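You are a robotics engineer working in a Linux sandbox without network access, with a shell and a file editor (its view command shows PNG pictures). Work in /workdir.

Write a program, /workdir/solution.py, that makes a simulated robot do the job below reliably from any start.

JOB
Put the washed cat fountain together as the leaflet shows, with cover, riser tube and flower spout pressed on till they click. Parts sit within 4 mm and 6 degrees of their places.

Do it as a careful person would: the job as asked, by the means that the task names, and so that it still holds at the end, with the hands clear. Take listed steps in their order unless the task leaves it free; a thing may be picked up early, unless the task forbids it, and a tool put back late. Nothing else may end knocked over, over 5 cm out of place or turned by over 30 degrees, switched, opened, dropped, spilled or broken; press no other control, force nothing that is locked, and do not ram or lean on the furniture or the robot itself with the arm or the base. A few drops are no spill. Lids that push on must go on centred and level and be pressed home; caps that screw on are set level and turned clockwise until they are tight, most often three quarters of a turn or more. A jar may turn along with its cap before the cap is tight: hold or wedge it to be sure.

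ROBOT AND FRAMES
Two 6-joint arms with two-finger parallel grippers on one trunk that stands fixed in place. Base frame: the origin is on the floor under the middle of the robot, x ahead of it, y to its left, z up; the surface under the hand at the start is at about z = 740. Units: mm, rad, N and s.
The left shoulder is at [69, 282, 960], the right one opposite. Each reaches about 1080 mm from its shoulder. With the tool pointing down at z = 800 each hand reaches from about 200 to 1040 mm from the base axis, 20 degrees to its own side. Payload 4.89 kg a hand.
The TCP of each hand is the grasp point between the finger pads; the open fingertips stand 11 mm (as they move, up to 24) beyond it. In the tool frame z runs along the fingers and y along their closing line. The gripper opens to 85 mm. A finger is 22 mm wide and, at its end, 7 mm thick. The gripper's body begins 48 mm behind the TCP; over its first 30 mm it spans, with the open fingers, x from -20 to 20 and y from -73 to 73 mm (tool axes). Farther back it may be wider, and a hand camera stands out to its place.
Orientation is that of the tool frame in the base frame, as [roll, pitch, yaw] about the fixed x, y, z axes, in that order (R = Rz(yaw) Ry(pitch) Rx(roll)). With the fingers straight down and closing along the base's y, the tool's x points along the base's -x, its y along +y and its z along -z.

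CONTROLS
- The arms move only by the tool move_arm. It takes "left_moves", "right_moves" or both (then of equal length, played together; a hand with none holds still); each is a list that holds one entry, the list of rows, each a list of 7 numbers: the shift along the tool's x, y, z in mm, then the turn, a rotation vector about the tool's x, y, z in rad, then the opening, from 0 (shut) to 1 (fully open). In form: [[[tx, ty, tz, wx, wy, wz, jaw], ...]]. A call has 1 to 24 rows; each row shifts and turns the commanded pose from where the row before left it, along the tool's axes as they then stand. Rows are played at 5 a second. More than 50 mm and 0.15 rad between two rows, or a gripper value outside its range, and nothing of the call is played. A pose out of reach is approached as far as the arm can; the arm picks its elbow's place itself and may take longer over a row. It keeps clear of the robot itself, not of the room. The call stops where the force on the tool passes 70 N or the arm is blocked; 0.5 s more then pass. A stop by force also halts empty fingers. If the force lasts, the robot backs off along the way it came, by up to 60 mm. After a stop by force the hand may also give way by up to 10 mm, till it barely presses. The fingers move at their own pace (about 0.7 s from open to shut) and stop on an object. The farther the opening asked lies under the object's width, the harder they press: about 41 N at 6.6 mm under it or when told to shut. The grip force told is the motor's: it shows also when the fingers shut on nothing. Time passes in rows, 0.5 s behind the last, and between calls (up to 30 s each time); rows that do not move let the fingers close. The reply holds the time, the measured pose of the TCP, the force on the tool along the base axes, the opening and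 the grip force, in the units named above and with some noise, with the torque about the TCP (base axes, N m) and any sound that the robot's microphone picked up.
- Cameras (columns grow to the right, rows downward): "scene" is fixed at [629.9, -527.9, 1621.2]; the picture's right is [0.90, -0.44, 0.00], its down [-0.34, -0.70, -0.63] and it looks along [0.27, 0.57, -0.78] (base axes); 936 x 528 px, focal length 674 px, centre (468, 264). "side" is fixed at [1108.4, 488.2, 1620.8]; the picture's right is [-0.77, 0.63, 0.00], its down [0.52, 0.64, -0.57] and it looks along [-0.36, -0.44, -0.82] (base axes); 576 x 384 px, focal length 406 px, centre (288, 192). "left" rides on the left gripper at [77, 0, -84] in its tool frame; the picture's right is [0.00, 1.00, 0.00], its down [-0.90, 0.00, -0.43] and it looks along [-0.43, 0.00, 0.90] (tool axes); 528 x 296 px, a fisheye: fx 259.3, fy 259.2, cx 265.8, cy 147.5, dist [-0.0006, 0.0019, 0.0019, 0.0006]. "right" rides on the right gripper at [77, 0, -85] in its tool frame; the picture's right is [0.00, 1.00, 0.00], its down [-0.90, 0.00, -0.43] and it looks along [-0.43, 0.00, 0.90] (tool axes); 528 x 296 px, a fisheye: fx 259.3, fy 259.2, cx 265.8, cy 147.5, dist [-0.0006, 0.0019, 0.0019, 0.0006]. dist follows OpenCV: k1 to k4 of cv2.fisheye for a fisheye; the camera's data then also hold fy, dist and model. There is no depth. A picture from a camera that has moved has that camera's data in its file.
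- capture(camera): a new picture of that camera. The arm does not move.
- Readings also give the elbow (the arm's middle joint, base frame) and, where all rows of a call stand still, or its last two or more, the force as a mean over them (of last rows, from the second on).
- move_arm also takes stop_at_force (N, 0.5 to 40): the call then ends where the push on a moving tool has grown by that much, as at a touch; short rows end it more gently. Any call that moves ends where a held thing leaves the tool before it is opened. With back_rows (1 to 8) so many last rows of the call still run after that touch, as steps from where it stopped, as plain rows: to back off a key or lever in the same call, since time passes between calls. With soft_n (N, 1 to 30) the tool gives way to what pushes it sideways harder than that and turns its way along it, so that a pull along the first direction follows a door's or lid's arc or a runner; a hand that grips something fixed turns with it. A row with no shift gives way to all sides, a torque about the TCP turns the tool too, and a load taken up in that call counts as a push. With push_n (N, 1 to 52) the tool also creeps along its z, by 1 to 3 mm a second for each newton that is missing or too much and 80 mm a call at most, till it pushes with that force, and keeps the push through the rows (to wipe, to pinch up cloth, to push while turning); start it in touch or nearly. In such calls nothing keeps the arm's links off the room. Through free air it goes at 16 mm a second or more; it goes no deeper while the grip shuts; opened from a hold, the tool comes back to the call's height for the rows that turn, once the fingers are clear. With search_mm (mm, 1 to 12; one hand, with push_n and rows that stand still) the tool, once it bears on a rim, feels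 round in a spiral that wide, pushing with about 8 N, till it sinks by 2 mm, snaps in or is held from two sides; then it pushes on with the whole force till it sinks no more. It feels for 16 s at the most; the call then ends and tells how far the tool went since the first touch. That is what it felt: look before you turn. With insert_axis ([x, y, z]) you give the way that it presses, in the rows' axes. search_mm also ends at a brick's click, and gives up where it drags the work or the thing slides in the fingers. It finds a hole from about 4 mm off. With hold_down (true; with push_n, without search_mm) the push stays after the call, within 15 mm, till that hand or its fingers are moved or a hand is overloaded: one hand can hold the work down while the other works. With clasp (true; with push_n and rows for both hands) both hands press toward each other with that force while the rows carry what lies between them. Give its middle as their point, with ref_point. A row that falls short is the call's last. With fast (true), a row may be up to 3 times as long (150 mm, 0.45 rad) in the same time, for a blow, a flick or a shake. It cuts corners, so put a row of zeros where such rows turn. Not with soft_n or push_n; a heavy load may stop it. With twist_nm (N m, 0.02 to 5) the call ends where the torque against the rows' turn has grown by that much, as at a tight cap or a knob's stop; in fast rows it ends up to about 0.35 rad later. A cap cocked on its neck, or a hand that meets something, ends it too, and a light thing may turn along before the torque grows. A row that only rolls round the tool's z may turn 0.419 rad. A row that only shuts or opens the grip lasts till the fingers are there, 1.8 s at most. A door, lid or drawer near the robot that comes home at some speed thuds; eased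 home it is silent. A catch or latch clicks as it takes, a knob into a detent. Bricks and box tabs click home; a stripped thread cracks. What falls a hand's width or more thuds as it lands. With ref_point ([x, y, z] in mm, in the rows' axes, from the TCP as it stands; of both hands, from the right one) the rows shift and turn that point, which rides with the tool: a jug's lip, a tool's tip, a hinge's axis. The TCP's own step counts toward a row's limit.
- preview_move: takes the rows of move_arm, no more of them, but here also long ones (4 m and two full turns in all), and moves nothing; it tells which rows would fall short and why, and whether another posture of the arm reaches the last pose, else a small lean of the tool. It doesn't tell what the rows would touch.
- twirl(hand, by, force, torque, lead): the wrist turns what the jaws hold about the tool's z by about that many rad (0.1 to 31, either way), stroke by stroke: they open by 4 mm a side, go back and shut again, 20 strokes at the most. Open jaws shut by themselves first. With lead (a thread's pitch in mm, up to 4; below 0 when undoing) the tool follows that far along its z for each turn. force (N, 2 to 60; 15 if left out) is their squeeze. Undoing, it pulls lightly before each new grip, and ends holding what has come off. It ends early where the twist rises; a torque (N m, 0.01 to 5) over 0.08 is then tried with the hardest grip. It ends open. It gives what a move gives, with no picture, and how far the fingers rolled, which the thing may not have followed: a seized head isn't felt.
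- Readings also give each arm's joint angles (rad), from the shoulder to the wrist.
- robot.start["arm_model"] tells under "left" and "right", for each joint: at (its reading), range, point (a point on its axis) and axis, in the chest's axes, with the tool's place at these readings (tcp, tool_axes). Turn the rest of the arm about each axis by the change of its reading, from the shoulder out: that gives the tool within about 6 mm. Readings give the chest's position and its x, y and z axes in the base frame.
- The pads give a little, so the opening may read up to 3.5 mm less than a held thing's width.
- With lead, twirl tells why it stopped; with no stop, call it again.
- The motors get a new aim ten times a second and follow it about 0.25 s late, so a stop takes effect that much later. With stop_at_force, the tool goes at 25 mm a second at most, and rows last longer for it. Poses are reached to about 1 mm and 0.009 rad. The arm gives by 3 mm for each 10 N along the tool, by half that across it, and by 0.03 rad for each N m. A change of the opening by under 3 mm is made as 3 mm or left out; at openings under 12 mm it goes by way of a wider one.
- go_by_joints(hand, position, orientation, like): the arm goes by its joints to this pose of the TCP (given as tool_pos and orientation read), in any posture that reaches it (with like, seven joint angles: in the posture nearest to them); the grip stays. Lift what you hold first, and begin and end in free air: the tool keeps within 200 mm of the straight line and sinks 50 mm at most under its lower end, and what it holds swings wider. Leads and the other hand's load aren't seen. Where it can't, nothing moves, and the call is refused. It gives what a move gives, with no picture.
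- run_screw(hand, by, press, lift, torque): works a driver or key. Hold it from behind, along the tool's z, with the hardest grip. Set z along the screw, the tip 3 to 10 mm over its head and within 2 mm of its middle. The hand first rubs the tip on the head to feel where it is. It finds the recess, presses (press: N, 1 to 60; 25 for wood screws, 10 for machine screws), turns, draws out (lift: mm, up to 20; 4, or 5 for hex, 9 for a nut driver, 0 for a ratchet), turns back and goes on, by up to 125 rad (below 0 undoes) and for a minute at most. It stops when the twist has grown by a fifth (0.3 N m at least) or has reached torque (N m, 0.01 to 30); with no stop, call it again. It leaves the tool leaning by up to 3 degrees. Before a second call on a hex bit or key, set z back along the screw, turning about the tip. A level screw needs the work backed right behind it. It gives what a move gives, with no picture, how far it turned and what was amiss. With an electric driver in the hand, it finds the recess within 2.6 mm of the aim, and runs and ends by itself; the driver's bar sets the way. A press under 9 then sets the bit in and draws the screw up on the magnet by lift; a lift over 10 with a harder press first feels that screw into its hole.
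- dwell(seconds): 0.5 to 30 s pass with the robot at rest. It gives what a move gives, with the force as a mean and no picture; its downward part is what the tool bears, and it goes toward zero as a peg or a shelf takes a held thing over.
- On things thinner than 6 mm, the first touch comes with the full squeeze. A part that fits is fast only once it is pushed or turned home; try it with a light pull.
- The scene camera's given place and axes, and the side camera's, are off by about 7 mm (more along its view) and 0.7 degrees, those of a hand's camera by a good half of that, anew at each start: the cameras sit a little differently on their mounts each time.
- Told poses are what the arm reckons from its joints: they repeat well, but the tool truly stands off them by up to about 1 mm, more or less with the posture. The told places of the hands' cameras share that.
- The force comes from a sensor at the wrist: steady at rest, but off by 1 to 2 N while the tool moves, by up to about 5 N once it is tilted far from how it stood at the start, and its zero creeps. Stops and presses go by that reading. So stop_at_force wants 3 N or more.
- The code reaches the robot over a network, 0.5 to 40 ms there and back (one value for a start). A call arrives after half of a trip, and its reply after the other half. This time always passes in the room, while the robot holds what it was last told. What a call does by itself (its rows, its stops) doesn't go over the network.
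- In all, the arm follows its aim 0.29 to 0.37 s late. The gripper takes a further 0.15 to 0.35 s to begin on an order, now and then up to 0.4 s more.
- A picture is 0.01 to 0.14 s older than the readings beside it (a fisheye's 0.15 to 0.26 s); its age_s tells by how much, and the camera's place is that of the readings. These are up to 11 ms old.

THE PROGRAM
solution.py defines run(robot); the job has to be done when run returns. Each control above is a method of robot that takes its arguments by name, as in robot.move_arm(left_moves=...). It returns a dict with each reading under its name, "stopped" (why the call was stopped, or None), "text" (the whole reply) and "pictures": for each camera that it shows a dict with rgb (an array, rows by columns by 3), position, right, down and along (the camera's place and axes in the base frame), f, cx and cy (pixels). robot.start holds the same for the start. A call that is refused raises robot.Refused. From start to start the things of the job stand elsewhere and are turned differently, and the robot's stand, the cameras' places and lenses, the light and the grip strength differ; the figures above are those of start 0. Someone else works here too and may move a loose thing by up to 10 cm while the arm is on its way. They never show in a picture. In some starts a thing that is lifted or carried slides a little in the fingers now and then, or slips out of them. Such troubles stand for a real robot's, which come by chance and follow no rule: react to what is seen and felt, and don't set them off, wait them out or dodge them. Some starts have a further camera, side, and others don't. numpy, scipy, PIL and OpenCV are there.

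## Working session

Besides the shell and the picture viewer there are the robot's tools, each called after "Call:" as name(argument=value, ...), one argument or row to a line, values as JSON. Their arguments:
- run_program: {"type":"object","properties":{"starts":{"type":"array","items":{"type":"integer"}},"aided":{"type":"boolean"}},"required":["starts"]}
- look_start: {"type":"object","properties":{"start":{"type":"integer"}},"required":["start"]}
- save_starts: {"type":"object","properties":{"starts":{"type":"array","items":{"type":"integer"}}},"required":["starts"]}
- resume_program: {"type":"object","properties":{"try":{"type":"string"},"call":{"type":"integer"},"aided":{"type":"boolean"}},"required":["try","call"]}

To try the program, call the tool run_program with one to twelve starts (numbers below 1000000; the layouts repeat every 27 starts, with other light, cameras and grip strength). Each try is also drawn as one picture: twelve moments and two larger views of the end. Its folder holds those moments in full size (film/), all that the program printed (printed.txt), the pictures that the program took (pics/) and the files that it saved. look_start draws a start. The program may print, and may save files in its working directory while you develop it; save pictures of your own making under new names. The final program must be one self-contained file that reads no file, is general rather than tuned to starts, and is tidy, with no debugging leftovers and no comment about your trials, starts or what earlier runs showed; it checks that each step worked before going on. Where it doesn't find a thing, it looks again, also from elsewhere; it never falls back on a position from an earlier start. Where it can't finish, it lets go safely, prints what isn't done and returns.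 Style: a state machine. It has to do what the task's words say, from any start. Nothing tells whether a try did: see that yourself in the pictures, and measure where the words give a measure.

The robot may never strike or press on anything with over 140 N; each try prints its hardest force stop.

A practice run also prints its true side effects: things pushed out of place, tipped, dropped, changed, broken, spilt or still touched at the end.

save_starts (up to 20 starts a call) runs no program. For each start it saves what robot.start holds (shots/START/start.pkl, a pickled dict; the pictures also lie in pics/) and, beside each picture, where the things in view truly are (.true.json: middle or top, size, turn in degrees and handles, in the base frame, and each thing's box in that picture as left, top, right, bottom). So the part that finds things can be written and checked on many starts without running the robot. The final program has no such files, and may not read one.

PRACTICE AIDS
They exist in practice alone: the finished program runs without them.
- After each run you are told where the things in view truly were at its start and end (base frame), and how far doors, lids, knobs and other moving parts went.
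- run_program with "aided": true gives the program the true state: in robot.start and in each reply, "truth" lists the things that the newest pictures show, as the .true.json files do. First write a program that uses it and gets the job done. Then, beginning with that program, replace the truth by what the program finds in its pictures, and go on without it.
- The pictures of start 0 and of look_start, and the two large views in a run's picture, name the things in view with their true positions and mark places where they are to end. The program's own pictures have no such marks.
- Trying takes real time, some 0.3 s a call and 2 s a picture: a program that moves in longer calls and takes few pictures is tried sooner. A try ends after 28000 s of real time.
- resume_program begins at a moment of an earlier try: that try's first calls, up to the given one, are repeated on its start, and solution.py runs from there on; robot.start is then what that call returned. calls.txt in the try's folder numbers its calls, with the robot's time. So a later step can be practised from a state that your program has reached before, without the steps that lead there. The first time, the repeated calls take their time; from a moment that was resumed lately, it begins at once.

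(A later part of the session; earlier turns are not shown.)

```bash
cd /workdir/dev; cat p3_vision.py p4_arm.py lib.py
```

```text
# --------------------------------------------------------------------------
# Pictures
# --------------------------------------------------------------------------

def sample(image, pixels):
    """Bilinear look-up at (..., 2) pixel positions."""
    flat = pixels.reshape(-1, 2).astype(np.float32)
    grid = np.resize(flat, (len(flat) // 1024 + 1, 1024, 2))
    values = cv2.remap(image, grid, None, cv2.INTER_LINEAR, borderMode=cv2.BORDER_REPLICATE)
    return values.reshape(-1, *image.shape[2:])[:len(flat)].reshape(pixels.shape[:-1] + image.shape[2:])


class Mount:
    """How a camera truly sits, as a shift and a turn (rad) from its told place."""

    def __init__(self):
        self.error = np.zeros(6)

    def pose(self):
        return Pose(self.error[:3], Rotation.from_rotvec(self.error[3:]).as_matrix())


class View:
    """One picture with its camera."""

    def __init__(self, picture, mount, blockers=()):
        self.rgb = np.asarray(picture["rgb"], np.float32)
        self.told = Pose(picture["position"], Rotation.from_matrix(
            np.array([picture[k] for k in ("right", "down", "along")]).T).as_matrix())
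        self.mount, self.blockers = mount, blockers
        self.focal = np.array([picture["f"], picture.get("fy", picture["f"])])
        self.centre = np.array([picture["cx"], picture["cy"]]) - 0.5
        self.fisheye = picture.get("dist") if picture.get("model") == "fisheye" else None
        self.tones = {}

    @property
    def pose(self):
        return self.told @ self.mount.pose()

    def image_of(self, c):
        """Pixels of points given in the camera's own axes."""
        if self.fisheye is None:
            return c[..., :2] / np.maximum(c[..., 2:], 1.0) * self.focal + self.centre
        r = np.maximum(np.hypot(c[..., 0], c[..., 1]), 1e-9)
        a = np.arctan2(r, c[..., 2])
        a = a * np.polyval([*self.fisheye[::-1], 1.0], a * a)
        return c[..., :2] * (a / r)[..., None] * self.focal + self.centre

    def project(self, points):
        return self.image_of(self.pose.local(points))

    def shows(self, pixels, border=3):
        height, width = self.rgb.shape[:2]
        inside = np.all((pixels > border) & (pixels < (width - 1 - border, height - 1 - border)), -1)
        if self.fisheye is not None:
            inside &= np.linalg.norm(pixels - self.centre, axis=-1) < 0.5 * width
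        return inside

    def hidden(self, points, things=()):
        """Which points lie behind the robot's own body or behind one of the placed shapes."""
        eye = self.pose.p
        covered = np.zeros(len(points), bool)
        if len(self.blockers):
            way, length = unit(points - eye), np.linalg.norm(points - eye, axis=1)
            centres, radii = self.blockers[:, :3] - eye, self.blockers[:, 3] + 1.0
            along = way @ centres.T
            covered = np.any((np.sum(centres ** 2, 1) - along ** 2 < radii ** 2)
                             & (along > 0) & (along < length[:, None]), 1)
        for shape, pose in things:
            covered |= shape.first_hit(pose.local(eye), pose.local(points))[0] < -2.0
        return covered

    def tone(self, colour):
        """A picture that is high where a thing of that colour is, and varies little with the light."""
        if colour not in self.tones:
            r, g, b = cv2.split(np.log(cv2.GaussianBlur(self.rgb, (0, 0), 0.7) + 12.0))
            self.tones[colour] = {
                "blue": lambda: b - r, "green": lambda: g - (r + b) / 2, "yellow": lambda: g - b,
                "pink": lambda: 1.5 * ((r + b) / 2 - g), "orange": lambda: r - g,
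                "white": lambda: 2 * np.min([r, g, b], 0) - np.max([r, g, b], 0),
                "grey": lambda: np.min([r, g, b], 0) - np.max([r, g, b], 0),
                "dark": lambda: -np.max([r, g, b], 0), "black": lambda: -np.max([r, g, b], 0),
            }[colour]()
        return self.tones[colour]


class Outline:
    """Points on those edges of a placed shape that a view should show."""

    def __init__(self, shape, pose, view, things=(), pixels_apart=3.0):
        eye = pose.local(view.pose.p)
        pixel = np.linalg.norm(eye - shape.middle) / view.focal[0]
        spacing = max(pixels_apart * pixel, shape.radius / 25)
        points, ways = map(np.vstack, zip(*(e for s in shape.solids for e in s.edges(eye, spacing))))
        across = np.cross(ways, unit(points - eye))
        aside = max(0.8, 0.8 * pixel) * unit(across)
        travel, solid = shape.first_hit(eye, np.vstack([points, points - aside, points + aside]))
        (own, before, beyond), (_, inner, outer) = travel.reshape(3, -1), solid.reshape(3, -1)
        flip = beyond < before
        inner, outer = np.where(flip, outer, inner), np.where(flip, inner, outer)
        ways[flip] *= -1
        names = np.array([s.colour for s in shape.solids] + [""])
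        placed = pose.apply(points)
        keep = (own > -2.0) & (inner >= 0) & (np.linalg.norm(across, axis=1) > 0.3)
        self.total = max(1, int(keep.sum()))
        keep &= view.shows(view.project(placed))
        keep[keep] = ~view.hidden(placed[keep], things)
        self.view, self.points, self.ways = view, points[keep], ways[keep]
        self.colour = names[inner][keep]
        self.contrasts = (names[inner] != names[outer])[keep]

    def in_picture(self, pose):
        """The points' pixels and outward normals."""
        pixels = self.view.project(pose.apply(self.points))
        way = unit(self.view.project(pose.apply(self.points + 0.1 * self.ways)) - pixels)
        return pixels, way[:, ::-1] * (1, -1)

    def tone_drop(self, pixels, normals):
        """How much each point's own colour falls off outward, at (points, k, 2) pixels."""
        drop = np.zeros(pixels.shape[:-1])
        for colour in set(self.colour):
            rows = self.colour == colour
            tone, out = self.view.tone(colour), 1.5 * normals[rows, None]
            drop[rows] = sample(tone, pixels[rows] - out) - sample(tone, pixels[rows] + out)
        return drop

    def seek(self, pose, reach):
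        """Edges in the picture along each normal: pixels, normals, offsets and strengths (0 to 1)."""
        pixels, normals = self.in_picture(pose)
        steps = np.arange(-reach - 1.5, reach + 1.6, 0.5)
        probes = pixels[:, None] + steps[:, None] * normals[:, None]
        colours = sum(sample(self.view.rgb, probes + k * normals[:, None, ::-1] * (1, -1)) for k in (-1, 0, 1)) / 3
        slope = np.linalg.norm(colours[:, 4:] + colours[:, 3:-1] - colours[:, 1:-3] - colours[:, :-4], axis=2)
        slope /= 3.5 * (colours.mean((1, 2))[:, None] + 25.0)
        low, mid, high = slope[:, :-2], slope[:, 1:-1], slope[:, 2:]
        peak = (mid >= low) & (mid > high)
        offsets = steps[3:-3] + 0.25 * (high - low) / np.where(peak, 2 * mid - low - high, np.inf)
        strength = peak * np.clip((mid - 0.02) / 0.08, 0, 1)
        gate = np.clip(self.tone_drop(probes[:, 3:-3], normals) / 0.15, 0, 1)
        gate[self.colour == "dark"] = 0.6 + 0.4 * gate[self.colour == "dark"]
        return pixels, normals, offsets, strength * np.where(self.contrasts[:, None], gate, 0.5)


@dataclass
class Match:
    """A shape fitted to pictures: its pose, the share of its outline found and the share in view."""
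    pose: Pose
    score: float
    seen: float


def fit(shape, guess, views, spread, axes=np.eye(3), things=(), mount=None, reaches=(5, 3, 2)):
    """Move a shape till its edges lie on those in the views.

    spread: how far the guess may be off along and about the axes (mm and degrees).
    mount: a camera mount to be found along with the pose.
    """
    sigma = np.r_[spread[:3], np.radians(spread[3:]), [4.0] * 3, [0.008] * 3]
    state = np.r_[np.zeros(6), mount.error if mount else np.zeros(6)]
    free = 12 if mount else 6
    pivot = guess.apply(shape.middle)

    def placed():
        R = Rotation.from_rotvec(axes @ state[3:6]).as_matrix()
        return Pose(pivot + axes @ state[:3] + R @ (guess.p - pivot), R @ guess.R)

    for reach in reaches:
        outlines = [Outline(shape, placed(), view, things) for view in views]
        found = [(o, *o.seek(placed(), reach)) for o in outlines if len(o.points) > 5]
        for width in np.linspace(0.6 * reach, 0.3 * reach, 4):
            pose = placed()
            normal, rhs = np.diag(sigma ** -2.0), -state / sigma ** 2
            for outline, pixels, normals, offsets, strength in found:
                camera, points = outline.view.pose, pose.apply(outline.points)
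                c = camera.local(points)
                now = outline.view.image_of(c)
                misses = offsets - np.sum((now - pixels) * normals, 1)[:, None]
                weights = strength * np.exp(-0.5 * (misses / width) ** 2)
                total = weights.sum(1)
                miss = np.sum(weights * misses, 1) / (total + 1e-9)
                slope = np.stack([np.sum((outline.view.image_of(c + 0.1 * e) - now) * normals, 1) / 0.1
                                  for e in (X, Y, Z)], 1)
                world = slope @ camera.R.T
                J = np.c_[world @ axes, np.cross(points - pose.apply(shape.middle), world) @ axes,
                          -slope, -np.cross(c, slope)]
                weight = np.minimum(total, 1.0)
                normal += J.T @ (J * weight[:, None])
                rhs += J.T @ (weight * miss)
            state[:free] += np.linalg.solve(normal[:free, :free], rhs[:free])
            if mount:
                mount.error = state[6:].copy()

    pose, scores = placed(), []
    for outline, *_ in found:
        _, _, offsets, strength = outline.seek(pose, 2)
        hits = np.max(strength * np.clip(2.0 - np.abs(offsets) / 0.8, 0, 1), 1)[outline.contrasts]
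        scores.append(hits.sum() / max(len(hits), 8))
    seen = np.mean([len(o.points) / o.total for o in outlines])
    return Match(pose, float(np.mean(scores)) if scores else 0.0, float(seen))


# --------------------------------------------------------------------------
# Arms
# --------------------------------------------------------------------------

def tip_reach(width):
    """How far the fingertips stand beyond the TCP at an opening."""
    return 24.0 - 13.0 * (np.clip(width, 0, 85) / 85.0) ** 2.2


class Linkage:
    """Closed-form elbow-up kinematics of one arm, sized from the robot's own arm model."""

    def __init__(self, model, chest):
        point, axis = np.array(model["point"]), np.array(model["axis"])
        across = axis[1]

        def in_plane(v):
            return np.linalg.norm(v - (v @ across) * across)

        self.shoulder = point[0] + chest
        self.upper, self.fore = in_plane(point[3] - point[1]), in_plane(point[4] - point[3])
        self.upper_offset, self.wrist_offset = (point[[1, 5]] - point[0]) @ across
        self.wrist = (point[6] - point[5]) @ axis[5] * np.sign(axis[5] @ (point[6] - point[5]))
        self.tool = (np.array(model["tcp"]) - point[5]) @ np.array(model["tool_axes"])[2]
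        self.roll_limit = math.degrees(min(np.abs(model["range"][6])))

    def solve(self, p, R):
        """For stacked tool poses: the slack in reach, the wrist's roll and points along the links."""
        z = R[:, :, 2]
        centre = p - self.tool * z
        out = centre - self.shoulder
        heading = np.radians(bearing(out)) - np.arcsin(np.clip(self.wrist_offset / np.hypot(*out[:, :2].T), -1, 1))
        ahead = np.c_[np.cos(heading), np.sin(heading), 0 * heading]
        across = np.cross(Z, ahead)
        link = unit(np.cross(z, across))
        wrist = centre - self.wrist * link
        forward, up = np.sum((wrist - self.shoulder) * ahead, 1), wrist[:, 2] - self.shoulder[2]
        span = np.hypot(forward, up)
        rise = np.arctan2(up, forward) + np.arccos(np.clip(
            (span ** 2 + self.upper ** 2 - self.fore ** 2) / (2 * span * self.upper), -1, 1))
        elbow = self.shoulder + self.upper * (np.cos(rise)[:, None] * ahead + np.sin(rise)[:, None] * Z)
        roll = np.degrees(np.arctan2(np.sum(link * R[:, :, 1], 1), -np.sum(link * R[:, :, 0], 1)))
        upper_side = self.upper_offset * across
        chain = np.stack([self.shoulder + upper_side, elbow + upper_side, elbow,
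                          wrist - self.wrist_offset * across, wrist, centre], 1)
        return self.upper + self.fore - span, roll, chain

    def body(self, p, R):
        """Spheres (x, y, z, radius) over the links, for stacked tool poses."""
        shoulder, elbow_side, elbow, forearm_end, wrist, centre = self.solve(p, R)[2].transpose(1, 0, 2)
        links = ((shoulder, elbow_side, 10, 56), (elbow_side + 0.15 * (elbow_side - elbow), elbow, 4, 64),
                 (elbow, forearm_end, 10, 46), (forearm_end, wrist, 4, 48),
                 (wrist + 0.25 * (wrist - centre), centre, 3, 48),
                 (centre - 25 * R[:, :, 2], p - 150 * R[:, :, 2], 4, 44))
        return np.concatenate([np.dstack([np.linspace(a, b, n, axis=1), np.full((len(p), n), r)])
                               for a, b, n, r in links], 1)


def finger_spheres(width):
    """Spheres (x, y, z, radius) over both fingers, in the tool's axes."""
    tip, half = tip_reach(width), width / 2
    one = [(x, half + 3.5, tip - 2.8 - back, 3.5) for x in np.linspace(-8, 8, 5) for back in np.arange(0, 34, 4.5)]
    one += [(x, half + 8, tip - back, 6) for x in (-4, 4) for back in (12, 20, 28)]
    knuckle = np.array([half + 12, tip - 44])
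    outer = np.array([half + 21, tip - 57])
    for a, b, r in ((knuckle, (13, -78), 10), (outer, (44 + 0.3 * half, -82), 11)):
        one += [(x, *q, r) for q in np.linspace(a, b, 4) for x in (-9, 9)]
    return np.vstack([one, np.array(one) * (1, -1, 1, 1)])


PALM_SPHERES = np.array(
    [(0, y, -88, 32) for y in (-14, 14)] + [(0, 0, z, 41) for z in (-110, -135)]
    + [(-42, y, z, 19) for y in (-10, 10) for z in (-108, -130)])
CAMERA_SPHERES = np.array([(83, 0, -97, 24), (64, 0, -116, 11), (48, 0, -128, 11)], float)


def hand_spheres(width):
    return np.vstack([finger_spheres(width), PALM_SPHERES, CAMERA_SPHERES])


def carried(spheres, p, R):
    """Spheres given in the tool's axes, placed at stacked tool poses."""
    centres = p[:, None] + spheres[:, :3] @ R.transpose(0, 2, 1)
    return np.dstack([centres, np.broadcast_to(spheres[:, 3], centres.shape[:2])])
import pickle, sys, glob, json, time, os
for f in sorted(glob.glob('/workdir/dev/p[0-9]*.py')): exec(compile(open(f).read(),f,'exec'))
np.set_printoptions(precision=2,suppress=True,linewidth=160)
def overlay(view,shape,pose,half=None,sc=4,things=(),size=360,draw=True):
    c=view.project(pose.apply(shape.middle)); 
    if half is None: half=1.15*shape.radius*view.focal[0]/np.linalg.norm(view.pose.p-pose.apply(shape.middle))
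    sc=size/2/half
    M=np.array([[sc,0,size/2-sc*c[0]],[0,sc,size/2-sc*c[1]]])
    im=cv2.warpAffine((255*(view.rgb/255)**0.75).astype(np.uint8),M,(size,size),flags=cv2.INTER_CUBIC)[...,::-1].copy()
    if draw:
        o=Outline(shape,pose,view,things)
        if len(o.points):
            px,n=o.in_picture(pose)
            for p,ct in zip(px*sc+M[:,2],o.contrasts): cv2.circle(im,tuple(int(round(v*8)) for v in p),8,(0,0,255) if ct else (255,255,0),-1,cv2.LINE_AA,3)
    return im
def grid(ims,cols,out='/workdir/v/m.png'):
    h=max(i.shape[0] for i in ims); w=max(i.shape[1] for i in ims)
    M=np.zeros((-(-len(ims)//cols)*h,cols*w,3),np.uint8)
    for k,i in enumerate(ims): M[k//cols*h:k//cols*h+i.shape[0],k%cols*w:k%cols*w+i.shape[1]]=i
    cv2.imwrite(out,M)
SH={'fountain basin':BASIN,'fountain pump':PUMP,'pump impeller':IMPELLER,'impeller cover':COVER,'riser tube':TUBE,'drinking dish':DISH,'carbon filter ring':RING,'flower spout':FLOWER}
```

```bash
cd /workdir; cat dev/base0.py; cat solution.py | tail -40; cat v/starts.txt | head -60; cat dev/t_kin.py
```

```text
import numpy as np, math, time, pickle
from scipy.spatial.transform import Rotation as Rot
def Rz(a): return Rot.from_euler('z',a).as_matrix()
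def Ry(a): return Rot.from_euler('y',a).as_matrix()
def Rx(a): return Rot.from_euler('x',a).as_matrix()
DOWN=np.diag([-1.,1,-1])
def att(yaw=0,pitch=0):
    "pitch>0: fingers point away from the camera side"
    return Rz(math.radians(yaw))@Ry(-math.radians(pitch))@DOWN
class A:
    def __init__(s,robot,side):
        s.r=robot; s.side=side; s.upd(robot.start); s.jaw=1.0
    def upd(s,o):
        s.o=o
        s.p=np.array(o[s.side+'_tool_pos']); s.R=Rot.from_euler('xyz',o[s.side+'_orientation']).as_matrix()
        s.f=np.array(o[s.side+'_contact_force']); s.w=o[s.side+'_width']
    def go(s,p=None,R=None,jaw=None,step=45,astep=0.14,hold=0,**kw):
        p=s.p if p is None else np.array(p,float); R=s.R if R is None else R
        if jaw is not None: s.jaw=jaw
        rv=Rot.from_matrix(s.R.T@R).as_rotvec()
        n=max(1,math.ceil(np.linalg.norm(p-s.p)/step),math.ceil(np.linalg.norm(rv)/astep))
        rows=[];Rc=s.R.copy()
        for i in range(n):
            rows.append([*map(float,Rc.T@(p-s.p)/n),*map(float,rv/n),s.jaw]); Rc=Rc@Rot.from_rotvec(rv/n).as_matrix()
        rows+=[[0,0,0,0,0,0,s.jaw]]*hold
        for i in range(0,len(rows),24):
            o=s.r.move_arm(**{s.side+'_moves':[rows[i:i+24]]},**kw); s.upd(o)
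            if o['stopped']: print('STOPPED',o['stopped']); break
        return o
    def st(s,tag=''):
        print(tag,s.side,'t',s.o['t'],'p',s.p,'f',s.f,'w',s.w,'gf',s.o[s.side+'_finger_force'],'tq',s.o[s.side+'_wrist_torque'],'stopped',s.o['stopped'],[l for l in s.o['text'].split('\n') if not l.startswith(('left_','right_','t:','chest'))])
def truth(o): return {t['name']:t for t in o['truth']} if isinstance(o['truth'],list) else o['truth']
class A:
    def __init__(s,robot,side):
        s.r=robot; s.side=side; s.upd(robot.start); s.jaw=1.0
    def upd(s,o):
        s.o=o
        s.p=np.array(o[s.side+'_tool_pos']); s.R=Rot.from_euler('xyz',o[s.side+'_orientation']).as_matrix()
        s.f=np.array(o[s.side+'_contact_force']); s.w=o[s.side+'_width']
    def go(s,p=None,R=None,jaw=None,step=45,astep=0.14,hold=0,**kw):
        p=s.p if p is None else np.array(p,float); R=s.R if R is None else R
        if jaw is not None: s.jaw=jaw
        rv=Rot.from_matrix(s.R.T@R).as_rotvec()
        n=max(1,math.ceil(np.linalg.norm(p-s.p)/step),math.ceil(np.linalg.norm(rv)/astep))
        rows=[];Rc=s.R.copy()
        for i in range(n):
            rows.append([*map(float,Rc.T@(p-s.p)/n),*map(float,rv/n),s.jaw]); Rc=Rc@Rot.from_rotvec(rv/n).as_matrix()
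        rows+=[[0,0,0,0,0,0,s.jaw]]*hold
        for i in range(0,len(rows),24):
            o=s.r.move_arm(**{s.side+'_moves':[rows[i:i+24]]},**kw); s.upd(o)
            if o['stopped']: print('STOPPED',o['stopped']); break
        return o
    def st(s,tag=''):
        print(tag,s.side,'t',s.o['t'],'p',s.p,'f',s.f,'w',s.w,'gf',s.o[s.side+'_finger_force'],'tq',s.o[s.side+'_wrist_torque'],'stopped',s.o['stopped'],[l for l in s.o['text'].split('\n') if not l.startswith(('left_','right_','t:','chest'))])
def truth(o): return {t['name']:t for t in o['truth']} if isinstance(o['truth'],list) else o['truth']
def run(robot):
    T=truth(robot.start)
    H={s:A(robot,s) for s in ('left','right')}
    log=[]
    def both(tl,tr,hold=2):
        n=max(math.ceil(np.linalg.norm(np.array(t)-H[s].p)/45) for s,t in (('left',tl),('right',tr)))+1
        mv={s+'_moves':[[[*map(float,H[s].R.T@(np.array(t)-H[s].p)/n),0,0,0,1]]*n+[[0,0,0,0,0,0,1]]*hold] for s,t in (('left',tl),('right',tr))}
        o=robot.move_arm(**mv)
        for h in H.values(): h.upd(o)
        return o
    def cap(c,o):
        r=robot.capture(camera=c); T.update(truth(r)); log.append((c,r['pictures'][c],{k:v for k,v in o.items() if k!='pictures'}))
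    both([*H['left'].p[:2],1070],[*H['right'].p[:2],1070],0)
    for x,y in ((500,450),(680,330),(820,140)):
        o=both([x,y,1070],[x,-y,1070])
        for c in ('left','right')+(('scene','side') if x==500 else ()): cap(c,o)
    pickle.dump((robot.start,log,T),open('survey.pkl','wb'))
0 ['scene', 'right', 'left', 'side'] [575.2, 320.4, 1036.2] [546.8, -122.7, 1049.9] [0.2, -0.0, 960.0] [ 629.9 -527.9 1621.2] 673.7 (528, 936, 3)
     carbon filter ring [940.0, 98.0, 758.0] [58.0, 58.0, 16.0] -138.0 0 [750.0, 766.0] 
     drinking dish [898.0, -222.0, 767.0] [172.0, 172.0, 35.0] 18.0 0 [750.0, 785.0] 
     flower spout [956.0, 346.0, 763.0] [52.0, 52.0, 26.0] 49.0 0 [750.0, 776.0] 
     fountain basin [737.0, 46.0, 779.0] [172.0, 172.0, 58.0] -94.0 0 [750.0, 808.0] 
     fountain pump [695.0, 228.0, 764.0] [44.0, 36.0, 29.0] 104.0 0 [750.0, 779.0] 
     impeller cover [875.0, 214.0, 762.0] [32.0, 31.0, 25.0] -51.0 0 [750.0, 775.0] 
     pump impeller [754.0, 377.0, 765.0] [21.0, 21.0, 30.0] 30.0 0 [750.0, 779.0] 
     riser tube [753.0, 191.0, 758.0] [16.0, 16.0, 59.0] 94.0 90 [750.0, 766.0] 
1 ['scene', 'right', 'left', 'side'] [619.8, 371.9, 1039.8] [543.8, -135.7, 1079.4] [0.0, -0.0, 960.0] [ 599.5 -733.9 1458.3] 689.0 (528, 936, 3)
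     carbon filter ring [979.0, -112.0, 758.0] [58.0, 58.0, 16.0] -44.0 0 [750.0, 766.0] 
     drinking dish [914.0, -278.0, 767.0] [172.0, 172.0, 35.0] -92.0 0 [750.0, 785.0] 
     flower spout [917.0, 331.0, 763.0] [52.0, 52.0, 26.0] -105.0 0 [750.0, 776.0] 
     fountain basin [728.0, -70.0, 779.0] [172.0, 172.0, 58.0] -99.0 0 [750.0, 808.0] 
     fountain pump [749.0, 158.0, 764.0] [44.0, 36.0, 29.0] -80.0 0 [750.0, 779.0] 
     impeller cover [910.0, 102.0, 762.0] [32.0, 31.0, 25.0] 103.0 0 [750.0, 775.0] 
     pump impeller [790.0, 281.0, 765.0] [21.0, 21.0, 30.0] -45.0 0 [750.0, 779.0] 
     riser tube [831.0, 246.0, 779.0] [16.0, 16.0, 59.0] -88.0 0 [750.0, 809.0] 
2 ['scene', 'right', 'left', 'side'] [518.6, 306.7, 1008.8] [564.2, -273.5, 1054.5] [0.2, 0.0, 960.0] [ 501.4  818.8 1788.8] 725.3 (528, 936, 3)
     carbon filter ring [891.0, -120.0, 758.0] [58.0, 58.0, 16.0] -139.0 0 [750.0, 766.0] 
     drinking dish [884.0, -298.0, 767.0] [172.0, 172.0, 35.0] 2.0 0 [750.0, 785.0] 
     flower spout [1013.0, 269.0, 763.0] [52.0, 52.0, 26.0] 25.0 0 [750.0, 776.0] 
     fountain basin [742.0, -85.0, 779.0] [172.0, 172.0, 58.0] -92.0 0 [750.0, 808.0] 
     fountain pump [758.0, 67.0, 764.0] [44.0, 36.0, 29.0] -105.0 0 [750.0, 779.0] 
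     impeller cover [984.0, 92.0, 762.0] [32.0, 31.0, 25.0] -51.0 0 [750.0, 775.0] 
     pump impeller [762.0, 270.0, 765.0] [21.0, 21.0, 30.0] -77.0 0 [750.0, 779.0] 
     riser tube [845.0, 195.0, 779.0] [16.0, 16.0, 59.0] -92.0 0 [750.0, 809.0] 
3 ['scene', 'right', 'left', 'side'] [590.2, 435.5, 1001.8] [538.0, -158.4, 1078.8] [0.2, 0.1, 960.0] [ 587.2 -444.8 1661.3] 613.1 (528, 936, 3)
     carbon filter ring [884.0, 174.0, 758.0] [58.0, 58.0, 16.0] -142.0 0 [750.0, 766.0] 
     drinking dish [773.0, -232.0, 767.0] [172.0, 172.0, 35.0] 162.0 0 [750.0, 785.0] 
     flower spout [831.0, 330.0, 763.0] [52.0, 52.0, 26.0] -150.0 0 [750.0, 776.0] 
     fountain basin [788.0, -5.0, 779.0] [172.0, 172.0, 58.0] -166.0 0 [750.0, 808.0] 
     fountain pump [681.0, 186.0, 764.0] [44.0, 36.0, 29.0] -103.0 0 [750.0, 779.0] 
     impeller cover [927.0, 48.0, 762.0] [32.0, 31.0, 25.0] 121.0 0 [750.0, 775.0] 
     pump impeller [685.0, 310.0, 765.0] [21.0, 21.0, 30.0] 48.0 0 [750.0, 779.0] 
     riser tube [789.0, 192.0, 758.0] [16.0, 16.0, 59.0] 32.0 90 [750.0, 766.0] 
     tea towel [344.0, 757.0, 882.0] None None None None {'corners': [[516.0, 649.0, 880.0], [502.0, 876.0, 881.0], [171.0, 861.0, 880.0], [189.0, 631.0, 880.0]], 'top_z': 896.0, 'own_corners': [[171.0, 861.0, 880.0], [173.0, 857.0, 882.0], [180.0, 859.0, 883.0], [185.0, 859.0, 886.0]], 'lies_open': 0.27}
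4 ['scene', 'right', 'left', 'side'] [529.7, 183.8, 1047.9] [619.2, -255.2, 1052.1] [0.0, 0.1, 960.0] [ 590.7  554.7 1468.7] 725.3 (528, 936, 3)
     carbon filter ring [911.0, -127.0, 758.0] [58.0, 58.0, 16.0] -25.0 0 [750.0, 766.0] 
     drinking dish [848.0, -388.0, 767.0] [172.0, 172.0, 35.0] 178.0 0 [750.0, 785.0] 
     drying board [832.0, -109.0, 749.0] [700.0, 340.0, 19.0] -96.0 0 [740.0, 759.0] 
     flower spout [987.0, 148.0, 763.0] [52.0, 52.0, 26.0] -128.0 0 [750.0, 776.0] 
     fountain basin [715.0, -143.0, 779.0] [172.0, 172.0, 58.0] -14.0 0 [750.0, 808.0] 
     fountain pump [786.0, 43.0, 764.0] [44.0, 36.0, 29.0] 105.0 0 [750.0, 779.0] 
     impeller cover [936.0, 23.0, 762.0] [32.0, 31.0, 25.0] 108.0 0 [750.0, 775.0] 
     pump impeller [823.0, 170.0, 765.0] [21.0, 21.0, 30.0] 19.0 0 [750.0, 779.0] 
     riser tube [879.0, 118.0, 758.0] [16.0, 16.0, 59.0] -75.0 90 [750.0, 766.0] 
5 ['scene', 'right', 'left', 'side'] [609.4, 275.4, 1004.7] [544.8, -131.1, 1058.2] [-0.1, 0.0, 960.0] [  432.7 -1010.   1632.7] 725.3 (528, 936, 3)
     carbon filter ring [911.0, 121.0, 758.0] [58.0, 58.0, 16.0] -39.0 0 [750.0, 766.0] 
     drinking dish [865.0, -293.0, 767.0] [172.0, 172.0, 35.0] 32.0 0 [750.0, 785.0] 
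     flower spout [909.0, 296.0, 763.0] [52.0, 52.0, 26.0] -143.0 0 [750.0, 776.0] 
     fountain basin [765.0, -59.0, 779.0] [172.0, 172.0, 58.0] -1.0 0 [750.0, 808.0] 
     fountain pump [732.0, 80.0, 764.0] [44.0, 36.0, 29.0] 63.0 0 [750.0, 779.0] 
     impeller cover [923.0, -4.0, 762.0] [32.0, 31.0, 25.0] -124.0 0 [750.0, 775.0] 
     pump impeller [773.0, 312.0, 765.0] [21.0, 21.0, 30.0] -148.0 0 [750.0, 779.0] 
     riser tube [771.0, 174.0, 758.0] [16.0, 16.0, 59.0] 129.0 90 [750.0, 766.0] 
6 ['scene', 'right', 'left', 'side'] [626.2, 374.4, 1107.1] [556.8, -66.2, 1062.4] [-0.0, 0.1, 960.0] [ 298.3 -624.3 1366.6] 725.3 (528, 936, 3)
     carbon filter ring [913.0, 177.0, 758.0] [58.0, 58.0, 16.0] 97.0 0 [750.0, 766.0] 
     drinking dish [897.0, -229.0, 767.0] [172.0, 172.0, 35.0] 18.0 0 [750.0, 785.0] 
     flower spout [895.0, 339.0, 763.0] [52.0, 52.0, 26.0] 126.0 0 [750.0, 776.0] 
import pickle
for f in ('p1_geometry','p4_arm'): exec(open(f'dev/{f}.py').read())
for s in (0,22):
    d=pickle.load(open(f'shots/{s}/start.pkl','rb'))
    for side in ('left','right'):
        L=Linkage(d['arm_model'][side],np.array(d['chest position']))
        R=Rotation.from_euler('xyz',d[side+'_orientation']).as_matrix()
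        sl,roll,ch=L.solve(np.array([d[side+'_tool_pos']]),R[None])
        print({k:np.round(v,1) for k,v in vars(L).items()},sl,np.radians(roll),ch[0,2].round(),d[side+'_elbow'],d[side+'_joint angles'])
```

View /workdir/start0/pics/000_scene.png

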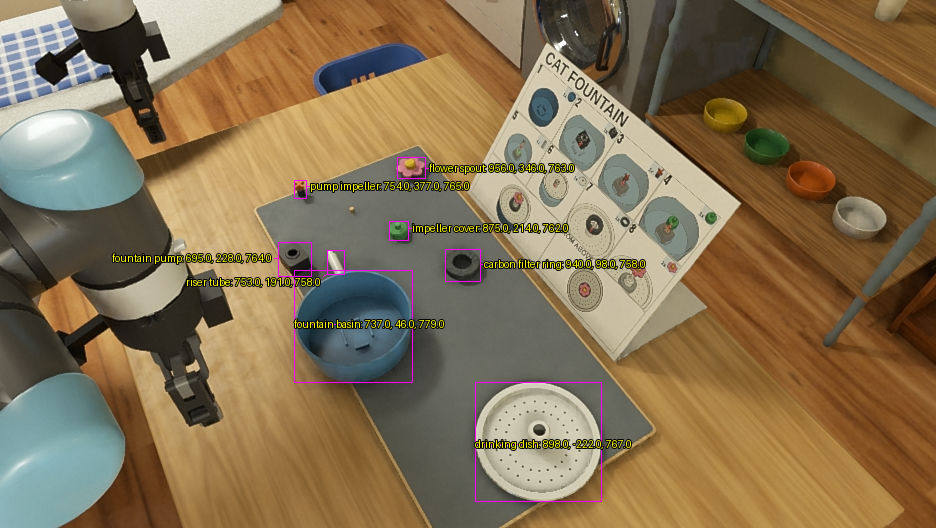

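Call:
run_program(
  starts=[12,13,14,15,16,17,18,19,20,21,22,23],
  aided=true,
)

```text
start 12: the program ran to its end; ended at 9 s after 12 calls; force stops 0; side effects: none; picture: runs/010_start12/film.png
truly, at the start (base frame, mm): fountain basin middle [816.0, -43.0, 779.0], turned -126.0 degrees; fountain pump middle [790.0, 164.0, 764.0], turned 167.0 degrees; pump impeller middle [689.0, 242.0, 755.0], turned 146.0 degrees; drinking dish middle [805.0, -320.0, 767.0], turned 175.0 degrees; carbon filter ring middle [935.0, 111.0, 758.0], turned -93.0 degrees; impeller cover middle [1002.0, 125.0, 762.0], turned -9.0 degrees; riser tube middle [702.0, 131.0, 758.0], turned -142.0 degrees; flower spout middle [926.0, 303.0, 753.0], turned -58.0 degrees; drying board middle [850.0, -55.0, 749.0], turned -93.0 degrees
truly, at the end (base frame, mm): fountain basin middle [816.0, -43.0, 779.0], turned -126.0 degrees; fountain pump middle [790.0, 164.0, 764.0], turned 167.0 degrees; pump impeller middle [689.0, 242.0, 755.0], turned 146.0 degrees; drinking dish middle [805.0, -320.0, 767.0], turned 175.0 degrees; carbon filter ring middle [935.0, 111.0, 758.0], turned -93.0 degrees; impeller cover middle [1002.0, 125.0, 762.0], turned -9.0 degrees; riser tube middle [702.0, 131.0, 758.0], turned -142.0 degrees; flower spout middle [926.0, 303.0, 753.0], turned -58.0 degrees; drying board middle [850.0, -55.0, 749.0], turned -93.0 degrees; cat fountain leaflet middle [1128.0, -70.0, 873.0], turned -93.0 degrees

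start 13: the program ran to its end; ended at 9 s after 12 calls; force stops 0; side effects: none; picture: runs/010_start13/film.png
truly, at the start (base frame, mm): fountain basin middle [814.0, -69.0, 779.0], turned -116.0 degrees; fountain pump middle [697.0, 107.0, 764.0], turned -59.0 degrees; pump impeller middle [787.0, 200.0, 765.0], turned 174.0 degrees; drinking dish middle [802.0, -301.0, 767.0], turned -99.0 degrees; carbon filter ring middle [976.0, 106.0, 758.0], turned 18.0 degrees; impeller cover middle [848.0, 136.0, 762.0], turned 41.0 degrees; riser tube middle [832.0, 182.0, 779.0], turned -92.0 degrees; flower spout middle [899.0, 218.0, 763.0], turned 45.0 degrees; drying board middle [845.0, -68.0, 749.0], turned -92.0 degrees
truly, at the end (base frame, mm): fountain basin middle [814.0, -69.0, 779.0], turned -116.0 degrees; fountain pump middle [697.0, 107.0, 764.0], turned -59.0 degrees; pump impeller middle [787.0, 200.0, 765.0], turned 174.0 degrees; drinking dish middle [802.0, -301.0, 767.0], turned -99.0 degrees; carbon filter ring middle [976.0, 106.0, 758.0], turned 18.0 degrees; impeller cover middle [848.0, 136.0, 762.0], turned 41.0 degrees; riser tube middle [832.0, 182.0, 779.0], turned -92.0 degrees; flower spout middle [899.0, 218.0, 763.0], turned 45.0 degrees; drying board middle [845.0, -68.0, 749.0], turned -92.0 degrees; cat fountain leaflet middle [1122.0, -77.0, 873.0], turned -92.0 degrees

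start 14: the program ran to its end; ended at 8 s after 12 calls; force stops 0; side effects: none; picture: runs/010_start14/film.png
truly, at the start (base frame, mm): fountain basin middle [767.0, -43.0, 779.0], turned -88.0 degrees; fountain pump middle [710.0, 137.0, 764.0], turned 148.0 degrees; pump impeller middle [780.0, 171.0, 765.0], turned -119.0 degrees; drinking dish middle [816.0, -329.0, 767.0], turned -63.0 degrees; carbon filter ring middle [967.0, -139.0, 758.0], turned -30.0 degrees; impeller cover middle [898.0, -83.0, 762.0], turned 5.0 degrees; riser tube middle [879.0, 195.0, 758.0], turned -179.0 degrees; flower spout middle [867.0, 252.0, 763.0], turned -5.0 degrees
truly, at the end (base frame, mm): fountain basin middle [767.0, -43.0, 779.0], turned -88.0 degrees; fountain pump middle [710.0, 137.0, 764.0], turned 148.0 degrees; pump impeller middle [780.0, 171.0, 765.0], turned -119.0 degrees; drinking dish middle [816.0, -329.0, 767.0], turned -63.0 degrees; carbon filter ring middle [967.0, -139.0, 758.0], turned -30.0 degrees; impeller cover middle [898.0, -83.0, 762.0], turned 5.0 degrees; riser tube middle [879.0, 195.0, 758.0], turned -179.0 degrees; flower spout middle [867.0, 252.0, 763.0], turned -5.0 degrees; drying board middle [847.0, -62.0, 749.0], turned -91.0 degrees; cat fountain leaflet middle [1125.0, -42.0, 873.0], turned -91.0 degrees

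start 15: the program ran to its end; ended at 9 s after 12 calls; force stops 0; side effects: none; picture: runs/010_start15/film.png
truly, at the start (base frame, mm): fountain basin middle [762.0, 21.0, 779.0], turned -75.0 degrees; fountain pump middle [736.0, 195.0, 764.0], turned 149.0 degrees; pump impeller middle [799.0, 289.0, 765.0], turned -88.0 degrees; drinking dish middle [918.0, -214.0, 767.0], turned 48.0 degrees; carbon filter ring middle [948.0, 15.0, 758.0], turned -26.0 degrees; impeller cover middle [827.0, 172.0, 762.0], turned -86.0 degrees; riser tube middle [874.0, 246.0, 758.0], turned -94.0 degrees; flower spout middle [952.0, 301.0, 763.0], turned -142.0 degrees
truly, at the end (base frame, mm): fountain basin middle [762.0, 21.0, 779.0], turned -75.0 degrees; fountain pump middle [736.0, 195.0, 764.0], turned 149.0 degrees; pump impeller middle [799.0, 289.0, 765.0], turned -88.0 degrees; drinking dish middle [918.0, -214.0, 767.0], turned 48.0 degrees; carbon filter ring middle [948.0, 15.0, 758.0], turned -26.0 degrees; impeller cover middle [827.0, 172.0, 762.0], turned -86.0 degrees; riser tube middle [874.0, 246.0, 758.0], turned -94.0 degrees; flower spout middle [952.0, 301.0, 763.0], turned -142.0 degrees; drying board middle [858.0, 9.0, 749.0], turned -86.0 degrees; cat fountain leaflet middle [1135.0, 28.0, 873.0], turned -86.0 degrees

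start 16: the program ran to its end; ended at 9 s after 12 calls; force stops 0; side effects: none; picture: runs/010_start16/film.png
truly, at the start (base frame, mm): fountain basin middle [753.0, -81.0, 779.0], turned -95.0 degrees; fountain pump middle [731.0, 50.0, 764.0], turned -88.0 degrees; pump impeller middle [792.0, 210.0, 765.0], turned -70.0 degrees; drinking dish middle [789.0, -352.0, 767.0], turned 47.0 degrees; carbon filter ring middle [949.0, -14.0, 758.0], turned -1.0 degrees; impeller cover middle [899.0, 124.0, 762.0], turned 39.0 degrees; riser tube middle [888.0, 179.0, 758.0], turned 151.0 degrees; flower spout middle [949.0, 243.0, 763.0], turned -34.0 degrees; drying board middle [817.0, -87.0, 749.0], turned -95.0 degrees
truly, at the end (base frame, mm): fountain basin middle [753.0, -81.0, 779.0], turned -95.0 degrees; fountain pump middle [731.0, 50.0, 764.0], turned -88.0 degrees; pump impeller middle [792.0, 210.0, 765.0], turned -70.0 degrees; drinking dish middle [789.0, -352.0, 767.0], turned 47.0 degrees; carbon filter ring middle [949.0, -14.0, 758.0], turned -1.0 degrees; impeller cover middle [899.0, 124.0, 762.0], turned 39.0 degrees; riser tube middle [888.0, 179.0, 758.0], turned 151.0 degrees; flower spout middle [949.0, 243.0, 763.0], turned -34.0 degrees; drying board middle [817.0, -87.0, 749.0], turned -95.0 degrees; cat fountain leaflet middle [1110.0, -97.0, 873.0], turned -94.0 degrees

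start 17: the program ran to its end; ended at 10 s after 12 calls; force stops 0; side effects: none; picture: runs/010_start17/film.png
truly, at the start (base frame, mm): fountain basin middle [715.0, 29.0, 779.0], turned 7.0 degrees; fountain pump middle [739.0, 253.0, 764.0], turned -107.0 degrees; pump impeller middle [680.0, 272.0, 765.0], turned 0.0 degrees; drinking dish middle [787.0, -189.0, 767.0], turned -76.0 degrees; carbon filter ring middle [861.0, 31.0, 758.0], turned 78.0 degrees; impeller cover middle [967.0, 42.0, 762.0], turned 45.0 degrees; riser tube middle [688.0, 155.0, 758.0], turned 108.0 degrees; flower spout middle [897.0, 312.0, 763.0], turned -83.0 degrees; drying board middle [857.0, 44.0, 749.0], turned -88.0 degrees
truly, at the end (base frame, mm): fountain basin middle [715.0, 29.0, 779.0], turned 7.0 degrees; fountain pump middle [739.0, 253.0, 764.0], turned -107.0 degrees; pump impeller middle [680.0, 272.0, 765.0], turned 0.0 degrees; drinking dish middle [787.0, -189.0, 767.0], turned -76.0 degrees; carbon filter ring middle [861.0, 31.0, 758.0], turned 78.0 degrees; impeller cover middle [967.0, 42.0, 762.0], turned 45.0 degrees; riser tube middle [688.0, 155.0, 758.0], turned 108.0 degrees; flower spout middle [897.0, 312.0, 763.0], turned -83.0 degrees; drying board middle [857.0, 44.0, 749.0], turned -88.0 degrees; cat fountain leaflet middle [1137.0, 66.0, 873.0], turned -88.0 degrees

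start 18: the program ran to its end; ended at 9 s after 12 calls; force stops 0; side effects: none; picture: runs/010_start18/film.png
truly, at the start (base frame, mm): fountain basin middle [769.0, 9.0, 779.0], turned -155.0 degrees; fountain pump middle [681.0, 205.0, 764.0], turned -60.0 degrees; pump impeller middle [689.0, 264.0, 765.0], turned -122.0 degrees; drinking dish middle [891.0, -241.0, 767.0], turned -153.0 degrees; carbon filter ring middle [946.0, 168.0, 758.0], turned 42.0 degrees; impeller cover middle [951.0, 36.0, 762.0], turned -76.0 degrees; riser tube middle [770.0, 222.0, 758.0], turned 47.0 degrees; flower spout middle [868.0, 351.0, 763.0], turned -24.0 degrees; drying board middle [864.0, 17.0, 749.0], turned -86.0 degrees
truly, at the end (base frame, mm): fountain basin middle [769.0, 9.0, 779.0], turned -155.0 degrees; fountain pump middle [681.0, 205.0, 764.0], turned -60.0 degrees; pump impeller middle [689.0, 264.0, 765.0], turned -122.0 degrees; drinking dish middle [891.0, -241.0, 767.0], turned -153.0 degrees; carbon filter ring middle [946.0, 168.0, 758.0], turned 42.0 degrees; impeller cover middle [951.0, 36.0, 762.0], turned -76.0 degrees; riser tube middle [770.0, 222.0, 758.0], turned 47.0 degrees; flower spout middle [868.0, 351.0, 763.0], turned -24.0 degrees; drying board middle [864.0, 17.0, 749.0], turned -86.0 degrees; cat fountain leaflet middle [1141.0, 38.0, 873.0], turned -86.0 degrees

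start 19: the program ran to its end; ended at 8 s after 12 calls; force stops 0; side effects: none; picture: runs/010_start19/film.png
truly, at the start (base frame, mm): fountain basin middle [696.0, -58.0, 779.0], turned -100.0 degrees; fountain pump middle [713.0, 108.0, 764.0], turned 177.0 degrees; pump impeller middle [777.0, 182.0, 765.0], turned 10.0 degrees; drinking dish middle [817.0, -274.0, 767.0], turned -92.0 degrees; carbon filter ring middle [970.0, -70.0, 758.0], turned -16.0 degrees; impeller cover middle [893.0, -121.0, 762.0], turned -14.0 degrees; riser tube middle [854.0, 232.0, 758.0], turned 80.0 degrees; flower spout middle [887.0, 314.0, 753.0], turned 56.0 degrees; drying board middle [836.0, -50.0, 749.0], turned -92.0 degrees
truly, at the end (base frame, mm): fountain basin middle [696.0, -58.0, 779.0], turned -100.0 degrees; fountain pump middle [713.0, 108.0, 764.0], turned 177.0 degrees; pump impeller middle [777.0, 182.0, 765.0], turned 10.0 degrees; drinking dish middle [817.0, -274.0, 767.0], turned -92.0 degrees; carbon filter ring middle [970.0, -70.0, 758.0], turned -16.0 degrees; impeller cover middle [893.0, -121.0, 762.0], turned -14.0 degrees; riser tube middle [854.0, 232.0, 758.0], turned 80.0 degrees; flower spout middle [887.0, 314.0, 753.0], turned 56.0 degrees; drying board middle [836.0, -50.0, 749.0], turned -92.0 degrees; cat fountain leaflet middle [1114.0, -61.0, 873.0], turned -92.0 degrees

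start 20: the program ran to its end; ended at 9 s after 12 calls; force stops 0; side effects: none; picture: runs/010_start20/film.png
truly, at the start (base frame, mm): fountain basin middle [730.0, 143.0, 779.0], turned -51.0 degrees; fountain pump middle [650.0, 312.0, 764.0], turned 115.0 degrees; pump impeller middle [726.0, 458.0, 765.0], turned 75.0 degrees; drinking dish middle [865.0, -107.0, 767.0], turned 101.0 degrees; carbon filter ring middle [917.0, 329.0, 758.0], turned 169.0 degrees; impeller cover middle [842.0, 354.0, 762.0], turned -63.0 degrees; riser tube middle [730.0, 290.0, 758.0], turned -156.0 degrees; flower spout middle [900.0, 441.0, 763.0], turned 173.0 degrees; drying board middle [822.0, 161.0, 749.0], turned -83.0 degrees
truly, at the end (base frame, mm): fountain basin middle [730.0, 143.0, 779.0], turned -51.0 degrees; fountain pump middle [650.0, 312.0, 764.0], turned 115.0 degrees; pump impeller middle [726.0, 458.0, 765.0], turned 75.0 degrees; drinking dish middle [865.0, -107.0, 767.0], turned 101.0 degrees; carbon filter ring middle [917.0, 329.0, 758.0], turned 169.0 degrees; impeller cover middle [842.0, 354.0, 762.0], turned -63.0 degrees; riser tube middle [730.0, 290.0, 758.0], turned -156.0 degrees; flower spout middle [900.0, 441.0, 763.0], turned 173.0 degrees; drying board middle [822.0, 161.0, 749.0], turned -83.0 degrees; cat fountain leaflet middle [1098.0, 193.0, 873.0], turned -83.0 degrees

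start 21: the program ran to its end; ended at 9 s after 12 calls; force stops 0; side effects: none; picture: runs/010_start21/film.png
truly, at the start (base frame, mm): fountain basin middle [774.0, 78.0, 779.0], turned -85.0 degrees; fountain pump middle [717.0, 272.0, 764.0], turned 27.0 degrees; pump impeller middle [669.0, 320.0, 765.0], turned -176.0 degrees; drinking dish middle [806.0, -121.0, 767.0], turned -8.0 degrees; carbon filter ring middle [933.0, 308.0, 758.0], turned -42.0 degrees; impeller cover middle [924.0, 181.0, 762.0], turned -45.0 degrees; riser tube middle [703.0, 180.0, 758.0], turned 103.0 degrees; flower spout middle [903.0, 409.0, 763.0], turned 119.0 degrees
truly, at the end (base frame, mm): fountain basin middle [774.0, 78.0, 779.0], turned -85.0 degrees; fountain pump middle [717.0, 272.0, 764.0], turned 27.0 degrees; pump impeller middle [669.0, 320.0, 765.0], turned -176.0 degrees; drinking dish middle [806.0, -121.0, 767.0], turned -8.0 degrees; carbon filter ring middle [933.0, 308.0, 758.0], turned -42.0 degrees; impeller cover middle [924.0, 181.0, 762.0], turned -45.0 degrees; riser tube middle [703.0, 180.0, 758.0], turned 103.0 degrees; flower spout middle [903.0, 409.0, 763.0], turned 119.0 degrees; drying board middle [839.0, 83.0, 749.0], turned -85.0 degrees; cat fountain leaflet middle [1116.0, 106.0, 873.0], turned -85.0 degrees

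start 22: the program ran to its end; ended at 9 s after 12 calls; force stops 0; side effects: none; picture: runs/010_start22/film.png
truly, at the start (base frame, mm): fountain basin middle [875.0, -3.0, 779.0], turned 93.0 degrees; fountain pump middle [926.0, -214.0, 764.0], turned -65.0 degrees; pump impeller middle [891.0, -345.0, 765.0], turned 141.0 degrees; drinking dish middle [833.0, 263.0, 767.0], turned 136.0 degrees; carbon filter ring middle [707.0, -202.0, 758.0], turned -59.0 degrees; impeller cover middle [838.0, -170.0, 762.0], turned 93.0 degrees; riser tube middle [895.0, -160.0, 758.0], turned -33.0 degrees; flower spout middle [657.0, -286.0, 763.0], turned 101.0 degrees; cat fountain leaflet middle [533.0, -19.0, 873.0], turned 93.0 degrees; drying board middle [811.0, -6.0, 749.0], turned 93.0 degrees
truly, at the end (base frame, mm): fountain basin middle [875.0, -3.0, 779.0], turned 93.0 degrees; fountain pump middle [926.0, -214.0, 764.0], turned -65.0 degrees; pump impeller middle [891.0, -345.0, 765.0], turned 141.0 degrees; drinking dish middle [833.0, 263.0, 767.0], turned 136.0 degrees; carbon filter ring middle [707.0, -202.0, 758.0], turned -59.0 degrees; impeller cover middle [838.0, -170.0, 762.0], turned 93.0 degrees; riser tube middle [895.0, -160.0, 758.0], turned -33.0 degrees; flower spout middle [657.0, -286.0, 763.0], turned 101.0 degrees; drying board middle [811.0, -6.0, 749.0], turned 93.0 degrees; cat fountain leaflet middle [533.0, -19.0, 873.0], turned 93.0 degrees

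start 23: the program ran to its end; ended at 9 s after 12 calls; force stops 0; side effects: none; picture: runs/010_start23/film.png
truly, at the start (base frame, mm): fountain basin middle [808.0, 109.0, 779.0], turned 108.0 degrees; fountain pump middle [791.0, 320.0, 764.0], turned 24.0 degrees; pump impeller middle [798.0, 372.0, 765.0], turned -74.0 degrees; drinking dish middle [901.0, -124.0, 767.0], turned 61.0 degrees; carbon filter ring middle [966.0, 233.0, 758.0], turned -169.0 degrees; impeller cover middle [910.0, 307.0, 762.0], turned 129.0 degrees; riser tube middle [839.0, 338.0, 758.0], turned -79.0 degrees; flower spout middle [924.0, 449.0, 763.0], turned 92.0 degrees
truly, at the end (base frame, mm): fountain basin middle [808.0, 109.0, 779.0], turned 108.0 degrees; fountain pump middle [791.0, 320.0, 764.0], turned 24.0 degrees; pump impeller middle [798.0, 372.0, 765.0], turned -74.0 degrees; drinking dish middle [901.0, -124.0, 767.0], turned 61.0 degrees; carbon filter ring middle [966.0, 233.0, 758.0], turned -169.0 degrees; impeller cover middle [910.0, 307.0, 762.0], turned 129.0 degrees; riser tube middle [839.0, 338.0, 758.0], turned -79.0 degrees; flower spout middle [924.0, 449.0, 763.0], turned 92.0 degrees; drying board middle [885.0, 137.0, 749.0], turned -85.0 degrees; cat fountain leaflet middle [1177.0, 136.0, 873.0], turned -84.0 degrees
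```

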